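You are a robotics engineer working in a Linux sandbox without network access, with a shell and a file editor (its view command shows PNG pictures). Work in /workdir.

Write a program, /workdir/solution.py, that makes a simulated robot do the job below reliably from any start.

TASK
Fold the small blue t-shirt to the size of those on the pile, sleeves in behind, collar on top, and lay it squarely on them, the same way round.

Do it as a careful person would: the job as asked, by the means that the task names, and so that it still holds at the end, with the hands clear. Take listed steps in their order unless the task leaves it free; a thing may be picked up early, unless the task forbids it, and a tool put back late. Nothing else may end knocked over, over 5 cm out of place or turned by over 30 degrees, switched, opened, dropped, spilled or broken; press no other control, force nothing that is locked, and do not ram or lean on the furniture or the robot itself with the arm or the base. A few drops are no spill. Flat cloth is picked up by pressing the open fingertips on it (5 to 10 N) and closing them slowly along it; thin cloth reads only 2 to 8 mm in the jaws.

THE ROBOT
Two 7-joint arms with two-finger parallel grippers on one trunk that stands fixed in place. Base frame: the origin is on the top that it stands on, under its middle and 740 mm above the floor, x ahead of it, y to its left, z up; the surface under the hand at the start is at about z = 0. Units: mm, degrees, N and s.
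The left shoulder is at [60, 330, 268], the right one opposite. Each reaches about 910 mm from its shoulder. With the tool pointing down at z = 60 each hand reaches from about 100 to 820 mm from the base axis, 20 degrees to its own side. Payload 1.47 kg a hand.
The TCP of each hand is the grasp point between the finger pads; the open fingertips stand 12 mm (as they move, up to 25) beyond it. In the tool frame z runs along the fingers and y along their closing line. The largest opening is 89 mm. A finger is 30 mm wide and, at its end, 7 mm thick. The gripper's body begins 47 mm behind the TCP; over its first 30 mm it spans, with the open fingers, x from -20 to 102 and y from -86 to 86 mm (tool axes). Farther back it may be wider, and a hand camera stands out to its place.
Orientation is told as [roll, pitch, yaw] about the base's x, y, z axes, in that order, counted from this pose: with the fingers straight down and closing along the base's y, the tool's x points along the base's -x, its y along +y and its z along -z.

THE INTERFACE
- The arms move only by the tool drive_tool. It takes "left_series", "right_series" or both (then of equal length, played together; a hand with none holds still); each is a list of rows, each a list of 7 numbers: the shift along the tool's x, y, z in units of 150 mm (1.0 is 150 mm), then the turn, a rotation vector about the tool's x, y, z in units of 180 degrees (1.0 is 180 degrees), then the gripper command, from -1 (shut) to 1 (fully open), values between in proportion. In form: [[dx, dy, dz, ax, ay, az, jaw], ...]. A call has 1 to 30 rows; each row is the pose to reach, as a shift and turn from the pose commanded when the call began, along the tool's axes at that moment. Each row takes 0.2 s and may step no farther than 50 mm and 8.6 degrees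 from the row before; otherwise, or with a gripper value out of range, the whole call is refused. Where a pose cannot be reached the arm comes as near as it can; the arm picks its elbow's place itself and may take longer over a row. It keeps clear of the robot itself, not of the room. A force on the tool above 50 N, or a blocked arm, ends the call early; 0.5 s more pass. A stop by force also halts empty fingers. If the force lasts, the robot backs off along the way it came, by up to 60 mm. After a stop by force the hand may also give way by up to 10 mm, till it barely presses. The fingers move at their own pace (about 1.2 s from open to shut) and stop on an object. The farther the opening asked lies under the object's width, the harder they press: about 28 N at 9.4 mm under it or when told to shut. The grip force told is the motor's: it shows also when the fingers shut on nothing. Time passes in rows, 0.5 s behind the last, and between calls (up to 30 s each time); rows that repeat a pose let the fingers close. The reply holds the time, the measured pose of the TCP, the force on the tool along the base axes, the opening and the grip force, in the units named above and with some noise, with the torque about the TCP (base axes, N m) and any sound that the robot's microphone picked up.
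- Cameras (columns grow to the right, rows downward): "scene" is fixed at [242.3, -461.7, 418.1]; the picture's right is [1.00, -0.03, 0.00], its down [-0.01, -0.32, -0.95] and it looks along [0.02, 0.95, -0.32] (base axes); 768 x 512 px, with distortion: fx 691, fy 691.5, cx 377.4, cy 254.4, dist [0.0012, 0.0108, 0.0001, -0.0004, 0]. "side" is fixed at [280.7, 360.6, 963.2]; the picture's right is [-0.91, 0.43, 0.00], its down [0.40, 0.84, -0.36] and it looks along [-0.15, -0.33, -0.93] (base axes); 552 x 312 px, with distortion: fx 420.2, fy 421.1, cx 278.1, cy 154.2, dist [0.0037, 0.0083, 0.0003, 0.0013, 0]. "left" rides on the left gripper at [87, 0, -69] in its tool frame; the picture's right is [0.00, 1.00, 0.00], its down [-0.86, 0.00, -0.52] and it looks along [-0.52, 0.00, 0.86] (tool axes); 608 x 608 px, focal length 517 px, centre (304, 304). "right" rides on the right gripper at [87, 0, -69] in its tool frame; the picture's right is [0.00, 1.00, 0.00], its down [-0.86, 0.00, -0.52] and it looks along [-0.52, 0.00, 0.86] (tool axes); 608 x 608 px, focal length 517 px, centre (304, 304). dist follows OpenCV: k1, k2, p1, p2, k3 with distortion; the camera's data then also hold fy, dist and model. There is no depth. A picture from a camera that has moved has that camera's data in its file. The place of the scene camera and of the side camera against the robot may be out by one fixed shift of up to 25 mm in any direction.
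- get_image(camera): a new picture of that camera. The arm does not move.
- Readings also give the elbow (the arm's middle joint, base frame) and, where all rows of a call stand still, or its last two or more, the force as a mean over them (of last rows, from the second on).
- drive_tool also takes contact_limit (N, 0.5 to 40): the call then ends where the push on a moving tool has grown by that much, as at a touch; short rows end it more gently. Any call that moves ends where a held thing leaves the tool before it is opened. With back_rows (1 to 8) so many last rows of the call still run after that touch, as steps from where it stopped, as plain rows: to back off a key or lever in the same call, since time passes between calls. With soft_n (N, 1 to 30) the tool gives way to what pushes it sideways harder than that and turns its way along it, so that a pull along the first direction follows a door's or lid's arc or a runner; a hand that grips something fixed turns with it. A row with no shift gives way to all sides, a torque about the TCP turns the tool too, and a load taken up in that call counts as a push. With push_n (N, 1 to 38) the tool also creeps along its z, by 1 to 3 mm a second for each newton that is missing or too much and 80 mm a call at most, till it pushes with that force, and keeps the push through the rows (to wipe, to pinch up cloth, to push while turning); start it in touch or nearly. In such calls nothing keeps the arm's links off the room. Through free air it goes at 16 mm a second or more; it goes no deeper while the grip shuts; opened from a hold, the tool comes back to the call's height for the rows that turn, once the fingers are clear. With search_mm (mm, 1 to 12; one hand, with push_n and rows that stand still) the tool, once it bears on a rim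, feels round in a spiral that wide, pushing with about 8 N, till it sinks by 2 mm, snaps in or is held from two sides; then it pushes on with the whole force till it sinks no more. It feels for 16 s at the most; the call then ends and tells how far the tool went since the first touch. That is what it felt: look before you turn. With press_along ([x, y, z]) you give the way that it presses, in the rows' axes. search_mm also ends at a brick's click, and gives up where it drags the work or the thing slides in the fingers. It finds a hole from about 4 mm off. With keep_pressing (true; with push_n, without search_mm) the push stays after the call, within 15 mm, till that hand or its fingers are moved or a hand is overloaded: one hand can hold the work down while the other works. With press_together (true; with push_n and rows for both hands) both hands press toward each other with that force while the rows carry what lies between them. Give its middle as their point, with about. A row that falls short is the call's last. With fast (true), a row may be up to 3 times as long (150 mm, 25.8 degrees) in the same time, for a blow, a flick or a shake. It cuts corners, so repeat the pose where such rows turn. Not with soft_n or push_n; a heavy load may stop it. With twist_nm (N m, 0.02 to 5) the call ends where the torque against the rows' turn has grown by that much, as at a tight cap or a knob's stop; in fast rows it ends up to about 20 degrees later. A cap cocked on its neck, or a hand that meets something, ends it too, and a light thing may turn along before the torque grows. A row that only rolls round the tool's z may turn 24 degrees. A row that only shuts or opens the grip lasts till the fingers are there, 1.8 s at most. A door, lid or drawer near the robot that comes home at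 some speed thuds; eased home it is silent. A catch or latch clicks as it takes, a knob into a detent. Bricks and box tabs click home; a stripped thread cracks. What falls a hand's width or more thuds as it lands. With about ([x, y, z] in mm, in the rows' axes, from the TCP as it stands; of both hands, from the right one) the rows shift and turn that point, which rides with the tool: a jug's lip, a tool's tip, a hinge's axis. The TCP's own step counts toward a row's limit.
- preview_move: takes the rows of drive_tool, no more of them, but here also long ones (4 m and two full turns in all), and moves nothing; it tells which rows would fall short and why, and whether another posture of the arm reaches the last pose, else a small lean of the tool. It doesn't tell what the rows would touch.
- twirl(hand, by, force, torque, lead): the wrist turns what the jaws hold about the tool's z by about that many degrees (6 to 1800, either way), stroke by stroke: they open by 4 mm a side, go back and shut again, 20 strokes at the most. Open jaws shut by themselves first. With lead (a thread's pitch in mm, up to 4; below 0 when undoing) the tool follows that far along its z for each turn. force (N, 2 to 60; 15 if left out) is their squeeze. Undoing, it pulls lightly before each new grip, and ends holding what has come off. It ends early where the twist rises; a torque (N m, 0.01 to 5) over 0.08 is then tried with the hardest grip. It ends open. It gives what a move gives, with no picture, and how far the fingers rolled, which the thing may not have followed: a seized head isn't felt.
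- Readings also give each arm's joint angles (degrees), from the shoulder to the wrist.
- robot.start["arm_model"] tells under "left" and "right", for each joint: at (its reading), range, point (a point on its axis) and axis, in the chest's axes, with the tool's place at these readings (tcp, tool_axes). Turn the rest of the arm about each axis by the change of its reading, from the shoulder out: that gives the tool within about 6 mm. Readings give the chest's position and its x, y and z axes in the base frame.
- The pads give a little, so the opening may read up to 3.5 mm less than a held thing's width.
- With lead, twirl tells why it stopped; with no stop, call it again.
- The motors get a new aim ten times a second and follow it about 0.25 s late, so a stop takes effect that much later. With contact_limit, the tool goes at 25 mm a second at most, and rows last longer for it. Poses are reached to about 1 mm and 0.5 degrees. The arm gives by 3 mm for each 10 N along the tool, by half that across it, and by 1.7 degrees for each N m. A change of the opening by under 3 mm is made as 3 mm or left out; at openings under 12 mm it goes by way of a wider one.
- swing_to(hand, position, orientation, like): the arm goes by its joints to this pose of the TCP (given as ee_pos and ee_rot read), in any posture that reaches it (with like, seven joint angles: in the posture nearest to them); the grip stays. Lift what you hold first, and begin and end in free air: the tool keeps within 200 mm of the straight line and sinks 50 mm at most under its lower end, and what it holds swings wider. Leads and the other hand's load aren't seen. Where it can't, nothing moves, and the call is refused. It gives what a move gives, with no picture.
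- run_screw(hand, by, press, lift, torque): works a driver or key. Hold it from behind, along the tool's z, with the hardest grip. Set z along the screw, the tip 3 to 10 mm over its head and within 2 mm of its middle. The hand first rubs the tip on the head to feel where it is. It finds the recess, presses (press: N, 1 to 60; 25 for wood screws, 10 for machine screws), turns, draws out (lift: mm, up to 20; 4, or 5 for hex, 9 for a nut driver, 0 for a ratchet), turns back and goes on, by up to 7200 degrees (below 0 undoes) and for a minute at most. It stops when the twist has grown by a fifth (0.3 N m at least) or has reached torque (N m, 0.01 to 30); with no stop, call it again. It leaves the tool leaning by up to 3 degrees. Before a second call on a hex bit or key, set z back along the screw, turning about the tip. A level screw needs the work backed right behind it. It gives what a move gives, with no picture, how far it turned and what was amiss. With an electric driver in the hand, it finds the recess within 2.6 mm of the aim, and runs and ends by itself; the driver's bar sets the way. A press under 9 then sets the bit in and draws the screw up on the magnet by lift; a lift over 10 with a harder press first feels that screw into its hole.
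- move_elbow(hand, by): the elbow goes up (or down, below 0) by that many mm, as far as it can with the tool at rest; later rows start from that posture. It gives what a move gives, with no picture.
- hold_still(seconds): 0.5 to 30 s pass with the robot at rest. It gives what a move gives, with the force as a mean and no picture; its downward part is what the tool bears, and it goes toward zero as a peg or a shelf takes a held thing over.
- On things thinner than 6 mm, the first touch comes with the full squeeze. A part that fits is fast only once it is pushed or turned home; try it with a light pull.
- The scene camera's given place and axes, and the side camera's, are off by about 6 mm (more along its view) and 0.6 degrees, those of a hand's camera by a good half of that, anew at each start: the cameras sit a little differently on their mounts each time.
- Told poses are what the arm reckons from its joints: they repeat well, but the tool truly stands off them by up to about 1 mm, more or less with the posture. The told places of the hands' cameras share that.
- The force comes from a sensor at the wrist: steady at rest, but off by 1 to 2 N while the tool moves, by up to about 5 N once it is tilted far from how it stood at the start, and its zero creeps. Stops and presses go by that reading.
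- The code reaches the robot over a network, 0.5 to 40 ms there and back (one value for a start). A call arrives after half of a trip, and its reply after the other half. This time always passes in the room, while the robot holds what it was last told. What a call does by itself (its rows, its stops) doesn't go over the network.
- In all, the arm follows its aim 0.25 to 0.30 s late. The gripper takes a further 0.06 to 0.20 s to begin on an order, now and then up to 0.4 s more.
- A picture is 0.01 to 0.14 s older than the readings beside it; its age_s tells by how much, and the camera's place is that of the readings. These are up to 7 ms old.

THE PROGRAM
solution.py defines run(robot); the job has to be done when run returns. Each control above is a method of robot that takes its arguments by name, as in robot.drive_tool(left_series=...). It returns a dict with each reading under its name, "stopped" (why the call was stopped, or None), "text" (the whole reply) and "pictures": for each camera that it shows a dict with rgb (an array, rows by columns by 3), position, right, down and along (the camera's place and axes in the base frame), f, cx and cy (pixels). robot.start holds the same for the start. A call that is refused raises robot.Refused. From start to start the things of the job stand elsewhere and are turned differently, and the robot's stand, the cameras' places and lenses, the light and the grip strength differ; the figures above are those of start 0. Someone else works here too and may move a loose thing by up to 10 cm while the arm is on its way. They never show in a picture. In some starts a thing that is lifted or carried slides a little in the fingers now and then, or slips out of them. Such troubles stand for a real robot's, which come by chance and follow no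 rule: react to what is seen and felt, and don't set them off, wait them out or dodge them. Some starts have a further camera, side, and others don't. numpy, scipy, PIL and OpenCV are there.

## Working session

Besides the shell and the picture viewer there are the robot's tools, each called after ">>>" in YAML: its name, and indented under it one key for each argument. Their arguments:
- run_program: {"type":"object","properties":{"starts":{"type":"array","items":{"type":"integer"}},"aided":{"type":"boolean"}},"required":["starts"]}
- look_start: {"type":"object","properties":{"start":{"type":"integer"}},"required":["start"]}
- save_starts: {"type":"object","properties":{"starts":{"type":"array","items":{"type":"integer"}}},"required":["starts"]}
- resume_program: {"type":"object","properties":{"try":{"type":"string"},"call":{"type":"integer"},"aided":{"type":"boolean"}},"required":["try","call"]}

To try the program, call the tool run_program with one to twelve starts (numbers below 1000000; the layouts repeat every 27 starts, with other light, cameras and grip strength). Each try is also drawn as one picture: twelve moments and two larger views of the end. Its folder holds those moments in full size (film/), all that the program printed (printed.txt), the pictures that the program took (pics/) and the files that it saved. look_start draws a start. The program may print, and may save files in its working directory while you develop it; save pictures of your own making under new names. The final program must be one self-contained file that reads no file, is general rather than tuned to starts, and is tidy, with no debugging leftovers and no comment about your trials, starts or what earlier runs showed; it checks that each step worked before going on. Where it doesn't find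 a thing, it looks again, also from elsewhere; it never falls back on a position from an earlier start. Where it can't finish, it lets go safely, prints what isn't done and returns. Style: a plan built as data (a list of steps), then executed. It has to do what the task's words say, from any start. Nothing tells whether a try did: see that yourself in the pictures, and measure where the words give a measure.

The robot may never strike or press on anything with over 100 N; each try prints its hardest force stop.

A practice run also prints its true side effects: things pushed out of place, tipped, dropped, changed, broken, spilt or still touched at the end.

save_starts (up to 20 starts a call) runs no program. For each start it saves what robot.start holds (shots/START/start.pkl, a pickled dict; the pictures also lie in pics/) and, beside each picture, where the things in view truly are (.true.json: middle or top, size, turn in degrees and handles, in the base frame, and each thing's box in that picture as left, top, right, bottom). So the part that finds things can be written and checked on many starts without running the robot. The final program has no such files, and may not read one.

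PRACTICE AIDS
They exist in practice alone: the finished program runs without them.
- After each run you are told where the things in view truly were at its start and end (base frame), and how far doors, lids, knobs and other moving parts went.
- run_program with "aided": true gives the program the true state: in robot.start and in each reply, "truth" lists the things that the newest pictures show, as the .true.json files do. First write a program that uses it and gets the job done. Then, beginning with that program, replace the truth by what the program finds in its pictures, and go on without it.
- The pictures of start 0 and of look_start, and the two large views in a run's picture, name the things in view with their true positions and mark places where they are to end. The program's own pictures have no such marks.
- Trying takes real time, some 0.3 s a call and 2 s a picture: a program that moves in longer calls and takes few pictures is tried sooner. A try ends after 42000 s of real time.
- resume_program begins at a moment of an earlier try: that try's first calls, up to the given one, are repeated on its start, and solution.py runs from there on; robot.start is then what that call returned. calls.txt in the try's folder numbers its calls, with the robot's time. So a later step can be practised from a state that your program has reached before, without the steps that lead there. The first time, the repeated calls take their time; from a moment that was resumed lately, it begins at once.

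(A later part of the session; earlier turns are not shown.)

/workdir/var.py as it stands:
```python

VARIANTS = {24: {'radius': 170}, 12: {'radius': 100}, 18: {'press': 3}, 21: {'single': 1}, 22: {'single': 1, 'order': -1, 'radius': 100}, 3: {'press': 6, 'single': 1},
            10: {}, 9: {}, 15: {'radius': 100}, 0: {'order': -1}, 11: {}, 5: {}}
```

```bash
cd /workdir; ls; wc -l base.py top.py plan.py folds.py job.py var.py dev.py mk.sh fake.py; cat base.py
```

```text
air.py
base.py
dev.py
e1.py
e2.py
e3.py
e4.py
e5.py
e6.py
e7.py
ex.py
fake.py
folds.py
job.py
kin.py
lib0.py
mk.sh
mv.py
old
old2
pics
plan.py
runs
sheet.py
shots
sm.py
solution.py
start0
stg.py
summ.py
tmp
top.py
tv.py
var.py
vis0.py
  227 base.py
  123 top.py
  187 plan.py
  267 folds.py
  380 job.py
    3 var.py
   47 dev.py
    2 mk.sh
   45 fake.py
 1281 total
from itertools import combinations, permutations, product

import cv2
import numpy as np
from scipy import ndimage
from scipy.optimize import least_squares
from scipy.spatial import cKDTree
from scipy.spatial.transform import Rotation

HANDS = ("left", "right")
SIDE = {"left": 1, "right": -1}
OTHER = {"left": "right", "right": "left"}
TOOL_DOWN = np.diag([-1.0, 1.0, -1.0])
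CAMERA_IN_TOOL = np.array([87.0, 0.0, -69.0])
CAMERA_SLANT = 31.1
OPEN = 89.0
BASES = {"left": np.array([60.0, 330.0, 268.0]), "right": np.array([60.0, -330.0, 268.0])}


def norm(v):
    return np.linalg.norm(v, axis=-1)


def unit(v):
    return v / np.maximum(norm(v)[..., None], 1e-9)


def heading(v):
    v = np.asarray(v, float)
    return np.degrees(np.arctan2(v[..., 1], v[..., 0]))


def toward(angle):
    return np.stack([np.cos(np.radians(angle)), np.sin(np.radians(angle))], -1)


def wrap(angle):
    return (angle + 180.0) % 360.0 - 180.0


def turned(v, angle):
    c, s = toward(angle)
    return np.asarray(v, float) @ np.array([[c, s], [-s, c]])


def tip_length(opening):
    """How far the fingertips stand beyond the TCP."""
    return np.sqrt(55.0 ** 2 - (opening / 2 - 9) ** 2) - 30.0


# A pose is [x, y, z, spin, lean x, lean y, opening]: spin is the heading of the hand's camera
# side, lean the angle from straight down times the way that the fingers point.

def pose(xy, z, spin, lean=(0, 0), opening=0.0):
    return np.array([xy[0], xy[1], z, spin, lean[0], lean[1], opening], float)


def changed(p, xy=None, z=None, spin=None, lean=None, opening=None):
    p = p.copy()
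    for where, value in ((slice(0, 2), xy), (2, z), (3, spin), (slice(4, 6), lean), (6, opening)):
        if value is not None:
            p[where] = value
    return p


def axes_of(poses):
    """The tool's axes as columns, for one pose or an array of them."""
    flat = np.radians(np.reshape(poses, (-1, 7)))
    zero = np.zeros(len(flat))
    turn = Rotation.from_rotvec(np.c_[flat[:, 5], -flat[:, 4], zero]) * Rotation.from_rotvec(np.c_[zero, zero, flat[:, 3] + np.pi])
    return (turn.as_matrix() @ TOOL_DOWN).reshape(np.shape(poses)[:-1] + (3, 3))


def bearing(hand, xy):
    return heading(np.asarray(xy)[..., :2] - BASES[hand][:2])


def eye(position, spin, pitch):
    """Pose that puts the camera at position, looking pitch degrees from straight down, over the fingers."""
    p = pose((0, 0), 0, spin, toward(spin) * (CAMERA_SLANT - pitch), OPEN)
    p[:3] = np.asarray(position, float) - axes_of(p) @ CAMERA_IN_TOOL
    return p


PARKED = {hand: pose((310, 330 * SIDE[hand]), 480, 0, opening=OPEN) for hand in HANDS}
PARKED_JOINTS = [0, -34, 0, 105, 0, 110, 0]


class Setback(Exception):
    """A step did not work out; the job goes on from a new look."""


class Arms:
    """Moves the hands through poses and keeps what was last commanded."""

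    def __init__(self, robot):
        self.robot = robot
        self.reply = robot.start
        self.at = {}
        for hand in HANDS:
            opening = self.opening(hand)
            self.at[hand] = pose((0, 0), 0, 0, opening=0.0 if opening < 12 else opening)
            self.adopt(hand)

    def opening(self, hand):
        return self.reply[hand + "_opening"]

    def force(self, hand):
        return np.array(self.reply[hand + "_ft_force"])

    def position(self, hand):
        return np.array(self.reply[hand + "_ee_pos"], float)

    def adopt(self, hand):
        """Takes the measured pose as the commanded one."""
        turn = Rotation.from_euler("xyz", self.reply[hand + "_ee_rot"], degrees=True).as_matrix()
        z = (turn @ TOOL_DOWN)[:, 2]
        lean = unit(z[:2]) * np.degrees(np.arccos(np.clip(-z[2], -1, 1)))
        upright = cv2.Rodrigues(np.radians([-lean[1], lean[0], 0.0]))[0] @ turn
        place = self.position(hand)
        if self.force(hand)[2] > 3:
            place[2] -= 0.3 * self.force(hand)[2]
        wound = bearing(hand, place) + SIDE[hand] * self.reply[hand + "_joint angles"][6]
        spin = wound + wrap(heading(upright[:, 0]) + 180 - wound)
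        self.at[hand] = pose(place, place[2], spin, lean, self.at[hand][6])

    def rows(self, paths, step, turn):
        """Cuts the paths, which pass their way points together, into rows."""
        last = {h: self.at[h] for h in paths}
        rows = {h: [] for h in paths}
        for k in range(max(map(len, paths.values()))):
            goal = {h: path[min(k, len(path) - 1)] for h, path in paths.items()}
            count = 1
            for h in paths:
                d = goal[h] - last[h]
                angle = np.hypot(d[3], np.linalg.norm(d[4:6]))
                while True:
                    count = max(count, int(np.ceil(max(np.linalg.norm(d[:3]) / step, angle / turn) - 1e-6)))
                    frames = axes_of(np.linspace(last[h], goal[h], count + 1))
                    cosine = min(np.trace(a.T @ b) for a, b in zip(frames, frames[1:])) / 2 - 0.5
                    if cosine > np.cos(np.radians(turn + 0.2)):
                        break
                    count += 1
            for h in paths:
                rows[h] += [last[h] + (goal[h] - last[h]) * i / count for i in range(1, count + 1)]
            last = goal
        return rows

    def series(self, rows):
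        """Poses as the rows of one call."""
        series = {}
        for hand, poses in rows.items():
            origin, frame = self.at[hand][:3], axes_of(self.at[hand])
            series[hand + "_series"] = [
                [*map(float, (p[:3] - origin) @ frame / 150),
                 *map(float, Rotation.from_matrix(frame.T @ axes_of(p)).as_rotvec() / np.pi),
                 float(np.clip(2 * p[6] / OPEN - 1, -1, 1))] for p in poses]
        return series

    def can_follow(self, paths):
        """Whether the robot expects to get through the paths."""
        rows = {h: poses[:30] for h, poses in self.rows(paths, 400.0, 80.0).items()}
        try:
            text = self.robot.preview_move(**self.series(rows))["text"]
            if "fall short" in text: print('PREVIEW', text[:200])
            return "fall short" not in text
        except self.robot.Refused as e:
            print('PREVIEW refused', e)
            return True

    def go(self, paths, step=48.0, turn=8.2, **options):
        """Plays the paths (hand: pose or list of poses); returns why it stopped early, or None."""
        rows = self.rows({h: p if isinstance(p, list) else [p] for h, p in paths.items()}, step, turn)
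        for first in range(0, len(next(iter(rows.values()))), 30):
            part = {hand: poses[first:first + 30] for hand, poses in rows.items()}
            self.reply = self.robot.drive_tool(**self.series(part), **options)
            stopped = self.reply["stopped"]
            for hand, poses in part.items():
                self.at[hand] = poses[-1].copy()
                short = f"{hand} hand out of reach" in self.reply["text"]
                if stopped or short or "push_n" in options or norm(self.at[hand][:3] - self.position(hand)) > 8:
                    self.adopt(hand)
            if stopped:
                return stopped
        return None

    def straighten(self, hand):
        """Brings the elbow of a parked arm back into line with its hand."""
        if abs(self.reply[hand + "_elbow"][1] - BASES[hand][1]) > 45 and norm(self.position(hand) - PARKED[hand][:3]) < 20:
            self.reply = self.robot.swing_to(hand=hand, position=PARKED[hand][:3].tolist(), orientation=[0, 0, 180], like=PARKED_JOINTS)
            self.adopt(hand)

    def picture(self, camera):
        return self.robot.get_image(camera=camera)["pictures"][camera]


def project(picture, points):
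    d = np.asarray(points, float) - picture["position"]
    depth = np.maximum(d @ picture["along"], 1e-3)
    return np.stack([picture["cx"] + picture["f"] * (d @ picture["right"]) / depth,
                     picture["cy"] + picture["f"] * (d @ picture["down"]) / depth], -1)


def on_plane(picture, pixels, z):
    pixels = np.asarray(pixels, float)
    rays = (picture["along"] + (pixels[..., :1] - picture["cx"]) / picture["f"] * picture["right"]
            + (pixels[..., 1:] - picture["cy"]) / picture["f"] * picture["down"])
    return (picture["position"] + rays * (z - picture["position"][2]) / rays[..., 2:])[..., :2]


def finger_shade():
    mask = np.zeros((608, 608), np.uint8)
    left = np.array([[0, 445], [30, 383], [92, 383], [128, 495], [92, 608], [0, 608]])
    cv2.fillPoly(mask, [left, np.array([[608, 445], [572, 383], [490, 383], [457, 490], [495, 608], [608, 608]])], 1)
    return mask.astype(bool)


FINGERS = finger_shade()


def disc(radius):
    return cv2.getStructuringElement(cv2.MORPH_ELLIPSE, (2 * radius + 1, 2 * radius + 1))


def blueness(rgb, blur):
    smooth = cv2.GaussianBlur(rgb.astype(np.float32), (0, 0), blur)
    return (smooth[..., 2] - smooth[..., 0]) / (smooth[..., 2] + smooth[..., 0] + 12), smooth.max(2)
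```

```bash
cd /workdir; cat top.py
```

```text
# The table is mapped in square cells; rows run along x and columns along y.

CELL = 2.0
GRID_ORIGIN = np.array([-100.0, -900.0])
GRID_SHAPE = (500, 900)


def cells(xy):
    """Map pixels (column, row) of places on the table."""
    return ((np.asarray(xy, float) - GRID_ORIGIN) / CELL)[..., ::-1]


def places(pixels):
    return np.asarray(pixels, float)[..., ::-1] * CELL + GRID_ORIGIN


GRID = places(np.dstack(np.indices(GRID_SHAPE)[::-1]))


def sample(grid, xy):
    where = np.moveaxis(cells(xy)[..., ::-1], -1, 0)
    return ndimage.map_coordinates(grid, where.reshape(2, -1), order=1, mode="nearest").reshape(where.shape[1:])


def filled(polygon):
    mask = np.zeros(GRID_SHAPE, np.uint8)
    cv2.fillPoly(mask, [np.round(cells(polygon) * 8).astype(np.int32)], 1, shift=3)
    return mask.astype(bool)


def depth_in(mask):
    """Distance to the mask's edge, below zero outside of it."""
    inside, outside = (cv2.distanceTransform(m.astype(np.uint8), cv2.DIST_L2, 5) for m in (mask, ~mask))
    return np.where(mask, inside - 0.5, 0.5 - outside) * CELL


def patches(mask, least):
    """The connected parts of at least that area, largest first."""
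    labels, _ = ndimage.label(mask)
    areas = np.bincount(labels.ravel())[1:] * CELL ** 2
    return [labels == i + 1 for i in np.argsort(-areas) if areas[i] >= least]


class View:
    """A picture as a map of the plane at height z."""

    def __init__(self, picture, z):
        self.picture = picture
        self.eye = np.asarray(picture["position"], float)
        uv = np.clip(project(picture, np.dstack([GRID, np.full(GRID_SHAPE, z)])), -50, 700).astype(np.float32)
        clear = cv2.erode((~FINGERS).astype(np.uint8), disc(2), borderValue=0)
        self.rgb = cv2.remap(picture["rgb"], uv, None, cv2.INTER_LINEAR, borderMode=cv2.BORDER_REPLICATE)
        self.seen = cv2.remap(clear, uv, None, cv2.INTER_NEAREST).astype(bool)
        blue, self.bright = blueness(self.rgb, 0.6)
        wood = blue[self.seen & (blue < -0.08)]
        self.blue = blue - (np.median(wood) if len(wood) else -0.25)
        self.cloth = self.find_cloth()

    def find_cloth(self):
        bluish = (self.blue > 0.25) & (self.bright > 8) & self.seen
        labels, count = ndimage.label(cv2.morphologyEx(bluish.astype(np.uint8), cv2.MORPH_OPEN, disc(1)))
        index = np.arange(count + 1)
        dyed = ndimage.sum(self.blue > 0.37, labels, index) > np.maximum(150, 0.4 * np.bincount(labels.ravel()))
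        dyed[0] = False
        return ndimage.binary_fill_holes(dyed[labels])

    def logo(self, patch):
        """Where the pale print shows on a patch of cloth."""
        inner = depth_in(patch) > 5
        if not inner.any():
            return inner
        pale = (self.bright > 1.3 * np.median(self.bright[patch])) & (self.blue < 0.7 * np.median(self.blue[patch]))
        return cv2.morphologyEx((inner & pale).astype(np.uint8), cv2.MORPH_OPEN, disc(1)).astype(bool)

    def whole(self, patch):
        return not (cv2.dilate(patch.astype(np.uint8), disc(2)).astype(bool) & ~self.seen).any()

    def edges(self):
        shade = np.log(cv2.GaussianBlur(self.rgb.astype(np.float32), (0, 0), 1.3) + 10)
        slope = np.hypot(*np.gradient(shade, axis=(0, 1))).max(2)
        return slope > 0.06


def outline(mask, spacing=3.0):
    """Evenly spaced points round the largest patch, counter-clockwise."""
    contours = cv2.findContours(mask.astype(np.uint8), cv2.RETR_EXTERNAL, cv2.CHAIN_APPROX_NONE)[0]
    contour = places(max(contours, key=cv2.contourArea)[:, 0])
    return resample(ndimage.gaussian_filter1d(contour, 1.0, axis=0, mode="wrap"), spacing)


def resample(polygon, spacing):
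    if cv2.contourArea(polygon.astype(np.float32), oriented=True) < 0:
        polygon = polygon[::-1]
    ring = np.vstack([polygon, polygon[:1]])
    run = np.r_[0, np.cumsum(np.linalg.norm(np.diff(ring, axis=0), axis=1))]
    at = np.linspace(0, run[-1], int(run[-1] / spacing), endpoint=False)
    return np.stack([np.interp(at, run, ring[:, 0]), np.interp(at, run, ring[:, 1])], 1)


def tips(ring, arm=11, widest=135):
    """The outline's outward corners, sharpest first: (place, inward direction, angle)."""
    a, b = np.roll(ring, arm, 0) - ring, np.roll(ring, -arm, 0) - ring
    angle = np.degrees(np.arctan2(b[:, 0] * a[:, 1] - b[:, 1] * a[:, 0], (a * b).sum(1))) % 360
    sharp = (angle == ndimage.minimum_filter1d(angle, 2 * arm - 3, mode="wrap")) & (angle < widest)
    found = [(ring[i], unit(unit(a[i]) + unit(b[i])), angle[i]) for i in np.flatnonzero(sharp)]
    return sorted(found, key=lambda tip: tip[2])


def merged(views, layers):
    """Takes each cell from the view that sees it most squarely."""
    distance = [np.where(v.seen, np.linalg.norm(GRID - v.eye[:2], axis=2), 1e6) for v in views]
    return np.choose(np.argmin(distance, axis=0), layers) & (np.min(distance, axis=0) < 1e6)


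def bare_top(views, cloth):
    """The table top that lies open round the cloth, and under it."""
    blocked = merged(views, [v.edges() for v in views]) | ~np.any([v.seen for v in views], axis=0)
    blocked &= depth_in(np.any([v.cloth for v in views], axis=0)) < -35
    wide = depth_in(~blocked) > 30
    labels, _ = ndimage.label(wide)
    return depth_in(labels == np.bincount(labels[cloth & wide]).argmax()) > -30
```

```bash
cd /workdir; cat plan.py
```

```text
# An arm is a chain of balls: column, upper arm, forearm, wrist, gripper, camera and fingers.

COLUMN = np.array([[0.0, 0.0, -210.0], [0.0, 0.0, -110.0], [0.0, 0.0, 0.0]])
HAND_BALLS = np.array([[0, 0, -247], [0, 0, -170], [0, 0, -100], [0, 40, -60], [0, -40, -60], [80, 0, -75], [0, 0, 0]], float)
RADII = np.array([62, 55, 72, 65, 65, 65, 55, 50, 52, 48, 45, 45, 30, 30, 28, 22], float)
MAST = np.array([[0.0, 0.0, 40.0], [0.0, 0.0, 110.0], [-40.0, 0.0, 250.0], [-60.0, 0.0, 400.0]])
FINGERTIP = 24.0
AMPLE = 25.0
PARTED, BRUSH = 30.0, 36.0
LEANS = np.vstack([[0, 0]] + [size * toward(np.arange(0, 360, 45)) for size in (13, 27, 42)])
MORE_LEANS = np.vstack([[0, 0]] + [size * toward(np.arange(0, 360, 30)) for size in (10, 20, 31, 43, 55, 67)])


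def arm_balls(hand, poses):
    """Middles of the balls, and the distance from the shoulder to the wrist."""
    axes, shoulder = axes_of(poses), BASES[hand]
    lower = poses[..., None, :3] + HAND_BALLS @ np.swapaxes(axes, -1, -2)
    z, reach = axes[..., 2], lower[..., 0, :] - shoulder
    reach = reach - 76 * unit(reach - z * (reach * z).sum(-1, keepdims=True))
    span, line = norm(reach), unit(reach)
    along = np.clip((span ** 2 + 298 ** 2 - 351 ** 2) / (2 * span + 1e-6), -297, 297)[..., None]
    elbow = along * line + np.sqrt(298 ** 2 - along ** 2) * unit([0, 0, 1] - line * line[..., 2:])
    links = [elbow * t for t in (0.35, 0.7, 1)] + [elbow + (reach - elbow) * t for t in (0.33, 0.66, 1)]
    column = np.broadcast_to(COLUMN, lower.shape[:-2] + COLUMN.shape)
    return np.concatenate([shoulder + column, shoulder + np.stack(links, -2), lower], -2), span


def gap(a, a_radii, b, b_radii):
    squared = (a * a).sum(-1)[..., None] + (b * b).sum(-1)[..., None, :] - 2 * a @ np.swapaxes(b, -1, -2)
    return (np.sqrt(np.maximum(squared, 0)) - a_radii[:, None] - b_radii).min((-1, -2))


class Room:
    """Where the table top is free, and how well the arms fit over it."""

    def __init__(self, top, pile, pile_height):
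        rows = np.flatnonzero(top.sum(1) > 100)
        self.wall = GRID[rows[-1], 0, 0] + 10
        self.free = depth_in(top & ~pile)
        self.off_pile, self.pile_height = -depth_in(pile), pile_height
        self.clear_of_tall = depth_in(top | (GRID[..., 0] < self.wall - 170)) + 10

    def ease(self, hand, poses):
        """Room to spare for one arm, in mm, and its balls."""
        balls, span = arm_balls(hand, poses)
        lower, radii = balls[..., 8:, :], RADII[8:]
        xy, z = lower[..., :2], lower[..., 2]
        things = [np.maximum(sample(self.free, xy) + 8, z - 55), np.maximum(sample(self.clear_of_tall, xy), z - 220),
                  self.wall - 10 - lower[..., 0], np.maximum(sample(self.off_pile, xy), z - self.pile_height) - 6]
        limits = [636 - span, span - 140, 3 * (np.min(things, axis=0) - radii).min(-1), 3 * (z - radii - 15)[..., :-1].min(-1),
                  gap(lower, radii, balls[..., :3, :], RADII[:3]), gap(lower, radii, MAST, np.full(len(MAST), 55.0))]
        return np.min(limits, axis=0), balls

    def ease_of_both(self, poses):
        (left, left_balls), (right, right_balls) = (self.ease(hand, poses[hand]) for hand in HANDS)
        return np.minimum(np.minimum(left, right), gap(left_balls, RADII, right_balls, RADII))

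    def ease_along(self, paths):
        """The least room to spare on the way through these poses."""
        poses = {h: np.vstack([np.linspace(a, b, 8) for a, b in zip(path, path[1:])]) for h, path in paths.items()}
        return (self.ease_of_both(poses) if len(poses) == 2 else self.ease(*next(iter(poses.items())))[0]).min()

    def wound(self, hand, path, other):
        """The spin to begin a path with: turned by half turns to suit the wrist, with the camera off the other hand."""
        out = bearing(hand, path)

        def trouble(spins):
            facing = 0 if other is None else (toward(spins) * unit(other - path)[:, :2]).sum(-1).max()
            return max(np.abs(spins - out).max() - 160, 0) + 10 * facing + 0.02 * np.abs(spins - out).max()
        return min((path[:, 3] + 180 * k for k in range(-3, 4)), key=trouble)[0]

    def fit(self, paths, spins=None, pinch=True, leans=LEANS):
        """Turns paths of the fingertips into paths of the hands, leaned as far as they need to be.

        At a pinch, the first point, both fingers have to stand level. Returns the room to spare and the paths."""
        options, ease, balls, strain = {}, {}, {}, 0
        for hand, path in paths.items():
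            path = np.array(path)
            other = np.array(paths[OTHER[hand]]) if len(paths) == 2 else None
            first = spins[hand] if spins else self.wound(hand, path, other)
            wanted, out = path[:, 3] + 180 * np.round((first - path[0, 3]) / 180), bearing(hand, path)
            path[:, 3] = np.clip(wanted, out - 162, out + 162)
            strain = max(strain, np.abs(wanted - path[:, 3]).max())
            poses = np.repeat(path[:, None], len(leans), 1)
            poses[..., 4:6] += leans
            if pinch:
                poses[0, :, 4:6] = np.linspace(-30, 30, len(leans))[:, None] * toward(path[0, 3])
            axes = axes_of(poses)
            poses[..., :3] -= FINGERTIP * axes[..., 2]
            poses[..., 2] += 15 * np.abs(axes[..., 2, 0]) + (7 + poses[..., 6] / 2) * np.abs(axes[..., 2, 1])
            options[hand] = poses
            ease[hand], balls[hand] = self.ease(hand, poses)
        cost = {h: 0.25 * norm(options[h][..., 4:6]) for h in paths}
        for hand in paths:
            cost[hand][0] *= 2 if pinch else 1
        if len(paths) == 2:
            spare = np.minimum(np.minimum(ease["left"][:, :, None], ease["right"][:, None]),
                               gap(balls["left"][:, :, None], RADII, balls["right"][:, None], RADII))
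            merit = np.minimum(spare, AMPLE) - cost["left"][:, :, None] - cost["right"][:, None]
            picks = dict(zip(HANDS, np.divmod(merit.reshape(len(merit), -1).argmax(1), len(leans))))
        else:
            (hand,) = paths
            merit = np.minimum(ease[hand], AMPLE) - cost[hand]
            picks = {hand: merit.argmax(1)}
        fitted = {h: [poses[i] for poses, i in zip(options[h], picks[h])] for h in paths}
        worst = min(merit.reshape(len(merit), -1).max(1).min(), self.ease_along(fitted) + 8)
        crossing = max(r[1] - l[1] for l, r in zip(paths["left"], paths["right"])) if len(paths) == 2 else 0
        return worst - max(strain - 10, 0) - 0.2 * max(crossing - 100, 0), fitted

    def best_fit(self, first, second):
        """Fits two fingertip paths to the hands, whichever way round suits them better."""
        ways = ({"left": first, "right": second}, {"left": second, "right": first})
        return max((self.fit(way) for way in ways), key=lambda fitted: fitted[0])

    def single_fit(self, path):
        """Fits a fingertip path to the hand that it suits better."""
        return max((self.fit({hand: path}) for hand in HANDS), key=lambda fitted: fitted[0])

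    def site(self, footprint, merit, angles):
        """The frame at which the footprint lies on free table and merit(frame) is best."""
        x, y = np.meshgrid(np.arange(120, 740, 30.0), np.arange(-420, 560, 30.0))
        middle = footprint.mean(0)
        frames, rough = [], []
        for angle in angles:
            spread = Frame((0, 0), angle).to_table(footprint - middle)
            centres = np.c_[x.ravel(), y.ravel()]
            lying = np.minimum(sample(self.free, centres[:, None] + spread).min(1), AMPLE)
            far = np.max([norm(centres - BASES[hand][:2]) for hand in HANDS], axis=0)
            rough.append(lying - 0.15 * np.abs(far - 480) - 0.1 * abs(wrap(angle - np.mean(angles))))
            frames.append(np.c_[centres, np.full(len(centres), angle)])
        frames, rough = np.vstack(frames), np.concatenate(rough)

        def framed(q):
            return Frame(q[:2] - Frame((0, 0), q[2]).to_table(middle), q[2])

        def worth(q):
            lying = min(sample(self.free, framed(q).to_table(footprint)).min() + 10, AMPLE)
            parts = np.r_[lying, merit(framed(q))]
            return parts.min() + 0.3 * parts.mean()

        seeds = []
        for q in frames[np.argsort(-rough)[:900]]:
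            if len(seeds) < 30 and all(norm((q - seed) * [1, 1, 4]) > 55 for seed in seeds):
                seeds.append(q)
        ranked = [(worth(q), q) for q in seeds]
        scatter = np.random.default_rng(0)
        for size in np.geomspace(22, 5, 170):
            ranked.sort(key=lambda entry: -entry[0])
            if ranked[0][0] > 13 and size < 16:
                break
            q = ranked[scatter.integers(1 + size // 4)][1] + size * scatter.normal(size=3) * [1, 1, 0.3]
            ranked.append((worth(q), q))
        return framed(max(ranked, key=lambda entry: entry[0])[1])


class Frame:
    """Axes on the table: u across a shirt, to the left, and v down from its collar, which points along angle."""

    def __init__(self, origin, angle):
        self.origin, self.angle = np.asarray(origin, float), float(angle)
        self.axes = np.array([toward(self.angle + 90), -toward(self.angle)])

    def to_table(self, uv):
        return self.origin + np.asarray(uv, float) @ self.axes

    def from_table(self, xy):
        return (np.asarray(xy, float) - self.origin) @ self.axes.T

    def turned_about(self, uv, angle):
        pivot = self.to_table(uv)
        return Frame(pivot + turned(self.origin - pivot, angle), self.angle + angle)

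    def shifted(self, uv):
        return Frame(self.to_table(uv), self.angle)

    def path(self, points, ridge, lets_go=True):
        """Fingertip path through (u, v, z) points; ridge is the way of the pinched fold, from the collar's.

        Letting go takes one more point: the parted fingers brush on over the edge that they held."""
        points = np.array(points, float)
        path = [pose(self.to_table(p[:2]), p[2], self.angle + ridge) for p in points]
        if lets_go:
            path[-1][6] = PARTED
            path.append(changed(path[-1], xy=path[-1][:2] + BRUSH * unit(path[-1][:2] - path[-2][:2])))
        return path
```

```bash
cd /workdir; cat folds.py
```

```text
# The shirt lying flat, as (u, v) points from the middle of its collar round one side to the hem.

HALF_WIDTH, LENGTH = 155.0, 440.0
HALF_SHAPE = np.array([[0, 12], [22, 9], [41, 0], [58, 16], [145, 57], [245, 110], [194, 199], [HALF_WIDTH, 186], [HALF_WIDTH, LENGTH]])
SHAPE = np.vstack([HALF_SHAPE, HALF_SHAPE[:0:-1] * [-1, 1]])
FOOTPRINT = np.vstack([resample(SHAPE * [0.94, 1], 40), [(u, v) for u in (-70, 70) for v in (100, 220, 340)]])
CUFF = np.array([228.0, 140.0])
BITE = 28.0
JAWS = 42.0
INSET = BITE - JAWS / 2
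LOOP = 13.0
TAPER = 4.0
HANG = LENGTH - BITE
HEM_GRIP = 2 * HALF_WIDTH - 42
FOLD_BITE, FOLD_JAWS = 32.0, 50.0


class Lay:
    """Lays the hanging shirt out in a frame: both hands go down and back, so that it trails out flat."""

    COURSE = ((-35, HANG + 55), (-22, HANG + 8), (205, 0.46 * HANG), (HANG - 12, 9))

    def __init__(self, frame):
        self.frame = frame
        self.left = 1 if abs(wrap(frame.angle)) < 90 else -1

    def paths(self, width):
        return {h: self.frame.path([(self.left * SIDE[h] * width / 2, v, z) for v, z in self.COURSE], 90) for h in HANDS}

    def lift(self, left, right):
        """Lifts two grips, whose spins point into the cloth, to hang over the frame, each turned to face the other."""
        line, width = heading(left - right), norm((left - right)[:2])
        swing = wrap(self.frame.angle + 90 * self.left - 90) - wrap(line - 90)
        middle, above = (left + right)[:2] / 2, self.frame.to_table((0, 170))
        paths = {}
        for hand, grip in zip(HANDS, (left, right)):
            facing = wrap(line + 90 + 90 * SIDE[hand] - grip[3])
            paths[hand] = [pose(middle + t * (above - middle) + SIDE[hand] * width / 2 * toward(line + t * swing), z,
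                                grip[3] + t * (swing + facing)) for t, z in ((0, 0), (0.15, 120), (0.6, 290), (1, HANG + 50))]
        return paths

    def fit(self, room, left, right):
        """Fits the lift and the lay together."""
        lift, lay = self.lift(left, right), self.paths(HEM_GRIP)
        return room.fit({h: lift[h] + [changed(p, spin=lift[h][-1][3]) for p in lay[h]] for h in HANDS})


def cuff_path(frame, side, cuff):
    """Draws a sleeve out flat by its cuff, which lies at (u, v) with u counted outward."""
    bite = np.clip(cuff[0] - HALF_WIDTH - 2, 15, BITE)
    u, v = CUFF - (bite, 0)
    course = [(cuff[0] - bite + JAWS / 2, cuff[1], 0), (u - 4, v - 14, 32), (u + 6, v - 10, 24), (u + 10, v - 8, 9)]
    return frame.path(np.array(course) * [side, 1, 1], 0)


def sleeve_path(frame, side, crease, cuff):
    """Turns a sleeve over onto the back, about the line at crease."""
    reach, v = cuff[0] - BITE - crease, cuff[1]
    course = [(cuff[0] - INSET, v, 0), (crease + reach - 3, v, 0.3 * reach), (crease + 0.38 * reach, v, 0.86 * reach),
              (crease - 0.25 * reach, v, 0.76 * reach), (crease - reach + LOOP, v, 16)]
    return frame.path(np.array(course) * [side, 1, 1], 0)


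def corner_path(frame, side, crease, corner):
    """Turns a corner of the hem over onto the back."""
    v = corner[1] - 20
    course = [(corner[0] - INSET, v, 0), (corner[0] - BITE, v, 18), (crease + 12, v, 42), (crease - 18, v, 38),
              (2 * (crease - TAPER) - (corner[0] - BITE) + LOOP, v, 14)]
    return frame.path(np.array(course) * [side, 1, 1], 0)


def hem_paths(frame, grips, crease):
    """The hands carry the hem, which they take at the (u, v) of grips, over to the shoulders."""
    paths = []
    for u, hem in grips:
        arm = hem - BITE - crease
        course = [(hem - INSET, 0), (crease + 0.8 * arm, 0.35 * arm), (crease + 0.25 * arm, 0.75 * arm),
                  (crease - 0.35 * arm, 0.65 * arm), (crease - arm + 2 * LOOP, 24)]
        paths.append(frame.path([(u, v, z) for v, z in course], 90))
    return paths


def folding_merit(room, frame):
    """The room that the arms have for the three folds in this frame."""
    hem = hem_paths(frame, ((62, LENGTH), (-62, LENGTH)), 218)
    merits = [room.best_fit(*([path[0], path[2], path[5]] for path in hem))[0]]
    for side in (1, -1):
        paths = sleeve_path(frame, side, 92, CUFF)[::4], corner_path(frame, side, 92, (HALF_WIDTH, LENGTH))[::4]
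        together = room.best_fit(*paths)[0]
        merits.append(together if together > 15 else max(together, min(room.single_fit(path)[0] for path in paths) - 10))
    return merits


def site_merit(room, frame):
    paths = {hand: path[::2] for hand, path in Lay(frame).paths(HEM_GRIP).items()}
    return [room.fit(paths, pinch=False)[0], *folding_merit(room, frame)]


class Packet:
    """The folded shirt on the table, in a frame that runs down its middle."""

    def __init__(self, profile):
        v = np.arange(60, 190, 10)
        left, right = (np.median(profile.side(side, v)) for side in (1, -1))
        self.frame, self.width = profile.frame.shifted(((left - right) / 2, 0)), left + right
        self.length = np.median(profile.bottom((left - right) / 2 + np.arange(-60, 61, 10)))
        self.grip = self.length - FOLD_BITE + FOLD_JAWS / 2
        self.half = self.width / 2 - 24

    def corners(self, frame):
        return frame.to_table([(u * self.width / 2, v * self.length) for u in (-1, 1) for v in (0, 0.5, 1)])

    def turn(self, room, angle):
        """One hand draws the packet by the middle of its fold, round until its collar points about that way.

        Returns the fitted path and the frame in which it ends."""
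        best = (-np.inf, None, None)
        full = (angle - self.frame.angle) % 360
        pivot = (0, self.grip - VAR.get('radius', 140))
        for turn, pull in product((full, full - 25, full - 335, full - 360), (0, 60, 120, 180)):
            drawn = self.frame.shifted((0, pull + 5))
            frames = [self.frame, self.frame.shifted((0, 5)), *(drawn.turned_about(pivot, a) for a in np.linspace(0, turn, 9))]
            frames.append(frames[-1].shifted((0, 30)))
            path = [pose(f.to_table((0, self.grip)), VAR.get('lift', 12) * (i > 0), f.angle + 90) for i, f in enumerate(frames)]
            path[-1:] = frames[-2].path([(0, self.grip, 12), (0, self.grip + 30, 10)], 90)[1:]
            spare, paths = room.single_fit(path)
            lying = min(sample(room.free, self.corners(f)).min() for f in frames[2:])
            taking = room.best_fit(*(frames[-1].path([(u, self.grip, 0), (u, 150, 150)], 90, lets_go=False) for u in (self.half, -self.half)))
            parts = [spare, min(lying + 15, AMPLE), taking[0]]
            merit = min(parts) + 0.3 * np.mean(parts) - 0.01 * (pull + abs(turn)) - 0.1 * abs(wrap(frames[-1].angle - angle))
            best = max(best, (merit, (spare, paths), frames[-1]), key=lambda entry: entry[0])
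        return best[1:]

    def transfer(self, room, pile):
        """Paths that hang the packet by the corners of its fold and trail it over the pile, from the collar's edge on."""
        z, hang = pile.height + 8, self.length - FOLD_BITE
        end = (pile.length + self.length) / 2 - FOLD_BITE
        swing = wrap(pile.frame.angle - self.frame.angle - 180)
        best = (-np.inf, None)
        for start, drawback in ((-40, 0), (-5, 8)):
            paths = {}
            for hand in HANDS:
                course = [(self.grip, 0), (0.8 * hang, 0.7 * hang), (0.7 * hang, z + hang + 50)]
                take = self.frame.path([(-SIDE[hand] * self.half, v, height) for v, height in course], 90, lets_go=False)
                course = [(start, z + hang + 45), (start + 12, z + hang - 20), (0.5 * hang, z + 0.62 * hang), (end, z + 20)]
                give = pile.frame.path([(SIDE[hand] * self.half, v, height) for v, height in course], 90)
                paths[hand] = take + [changed(p, spin=take[0][3] + swing) for p in give]
            outward = {h: room.wound(h, np.array(paths[h]), np.array(paths[OTHER[h]])) for h in HANDS}
            for turns in product((0, 180), repeat=2):
                if best[0] < 5:
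                    spins = {h: outward[h] - turn * np.sign(outward[h] - bearing(h, paths[h][3])) for h, turn in zip(HANDS, turns)}
                    spare, fitted = room.fit(paths, spins, leans=MORE_LEANS)
                    best = max(best, (spare - drawback, fitted), key=lambda entry: entry[0])
        return best


def edge_grips(patch, first, second):
    """Grips just inside of an edge's two corners, their spins pointing along it."""
    along, depth = unit(second - first), depth_in(patch)
    inward = turned(along, 90)
    grips = []
    for corner, way in ((first, along), (second, -along)):
        for offset in range(21, 50, 4):
            line = corner + offset * way + np.arange(-25, 40)[:, None] * inward
            edge = line[np.argmax(sample(depth, line) > 0)]
            if sample(depth, edge + BITE * inward) > 12:
                break
        grips.append(pose(edge + INSET * inward, 0, heading(way)))
    return grips


def straight_edges(ring):
    """Edges of the outline that could be the hem, likeliest first: (doubt, first end, second end)."""
    index = cKDTree(ring).query([tip[0] for tip in tips(ring, widest=145)])[1]
    edges = []
    for first, last in permutations(index, 2):
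        run = np.roll(ring, -first, 0)[:(last - first) % len(ring) + 1]
        length, along = norm(run[-1] - run[0]), unit(run[-1] - run[0])
        if not 250 < length < 350 or len(run) * 3 > 1.15 * length:
            continue
        s, off = ((run[6:-6] - run[0]) @ np.array([along, turned(along, 90)]).T).T
        curve = np.polyval(np.polyfit(s, off, 2), s)
        legs = ring[first - 22] - run[0], ring[(last + 22) % len(ring)] - run[-1]
        slants = [wrap(heading(leg) - heading(along) - 90) for leg in legs]
        doubt = abs(length - 2 * HALF_WIDTH + 8) / 16 + (off - curve).std() / 1.2 + np.ptp(curve) / 15 + np.abs(slants).sum() / 50
        edges.append((doubt, run[0], run[-1]))
    return sorted((edge for edge in edges if edge[0] < 5.5), key=lambda edge: edge[0])


def end_corners(ring, way):
    """The two corners at that end of the outline, counter-clockwise."""
    def merit(pair):
        (a, _, a_angle), (b, _, b_angle) = pair
        return (a + b) @ way / 2 - 0.5 * abs((b - a) @ turned(way, 90) - 2 * HALF_WIDTH + 15) - 0.15 * (a_angle + b_angle)
    first, second = max(permutations(tips(ring, widest=150), 2), key=merit)
    return first[0], second[0]


class Profile:
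    """The edges of a patch of cloth in a shirt's frame."""

    ACROSS, DOWN = np.arange(-300, 301, 2.0), np.arange(-80, 541, 2.0)

    def __init__(self, patch, frame):
        self.frame = frame
        uv = np.dstack(np.meshgrid(self.ACROSS, self.DOWN))
        self.inside = sample(patch.astype(np.float32), frame.to_table(uv)) > 0.5

    def side(self, side, v):
        """How far out that side lies at these v."""
        return np.interp(v, self.DOWN, np.where(self.inside, side * self.ACROSS, -300).max(1) + 1)

    def cuff(self, side):
        """Where to take that side's cuff, a little below its upper corner, with u counted outward."""
        v = np.arange(50, 216, 2.0)
        out = self.side(side, v)
        if out.max() < HALF_WIDTH + 22:
            return np.array([self.side(side, 130), 130])
        upper = v[np.argmax(np.where(out > HALF_WIDTH + 20, out - 0.6 * v, -np.inf))]
        return np.array([self.side(side, upper + 26), upper + 26])

    def top(self, u):
        return np.interp(u, self.ACROSS, np.where(self.inside, self.DOWN[:, None], 540).min(0) - 1)

    def bottom(self, u):
        return np.interp(u, self.ACROSS, np.where(self.inside, self.DOWN[:, None], -80).max(0) + 1)


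def shoulder_line(u):
    return np.interp(np.abs(u), *HALF_SHAPE[:5].T)


def settled(patch, frame, sides, span=(230, 400)):
    """The frame that fits the collar and the straight sides; sides tells their u where it is known."""
    depth = depth_in(patch)
    u, v = np.linspace(-80, 80, 21), np.linspace(*span, 12)
    collar = np.c_[u, shoulder_line(u)]
    free = [side for side, at in sides.items() if at is None]
    profile = Profile(patch, frame)

    def misfit(q):
        at = {**sides, **dict(zip(free, q[3:]))}
        points = np.vstack([collar] + [np.c_[np.full(len(v), side * at[side]), v] for side in at])
        moved = Frame(frame.origin + q[:2], frame.angle + q[2] / 4)
        return sample(depth, moved.to_table(points))
    start = np.r_[0, 0, 0, [np.median(profile.side(side, v)) for side in free]]
    q = least_squares(misfit, start, loss="soft_l1", f_scale=3.0,
                      jac=lambda q: np.stack([misfit(q + e) - misfit(q - e) for e in np.eye(len(q))], 1) / 2).x
    return Frame(frame.origin + q[:2], frame.angle + q[2] / 4)


def lying_open(patch):
    """The frame that suits the patch best, and how far the patch is from a shirt spread out in it (1 is just fit to fold)."""
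    depth, middle = depth_in(patch), GRID[patch].mean(0)
    body = resample(SHAPE, 12)
    body = body[np.abs(body[:, 0]) <= HALF_WIDTH + 1]
    frames = [Frame(middle + down * toward(angle), angle) for angle in range(-180, 180, 5) for down in (215, 230, 245)]
    frame = min(frames, key=lambda f: np.minimum(np.abs(sample(depth, f.to_table(body))), 30).mean())
    frame = settled(patch, frame, {1: HALF_WIDTH, -1: HALF_WIDTH})
    profile = Profile(patch, frame)
    u, v = np.linspace(-80, 80, 21), np.linspace(240, 390, 16)
    sides = np.abs([profile.side(side, v) - HALF_WIDTH for side in (1, -1)])
    collar = np.abs(profile.top(u) - shoulder_line(u))
    hem = np.abs(profile.bottom(1.4 * u) - LENGTH)
    return frame, max(sides.mean() / 9, sides.max() / 25, collar.mean() / 9, hem.max() / 25)
```

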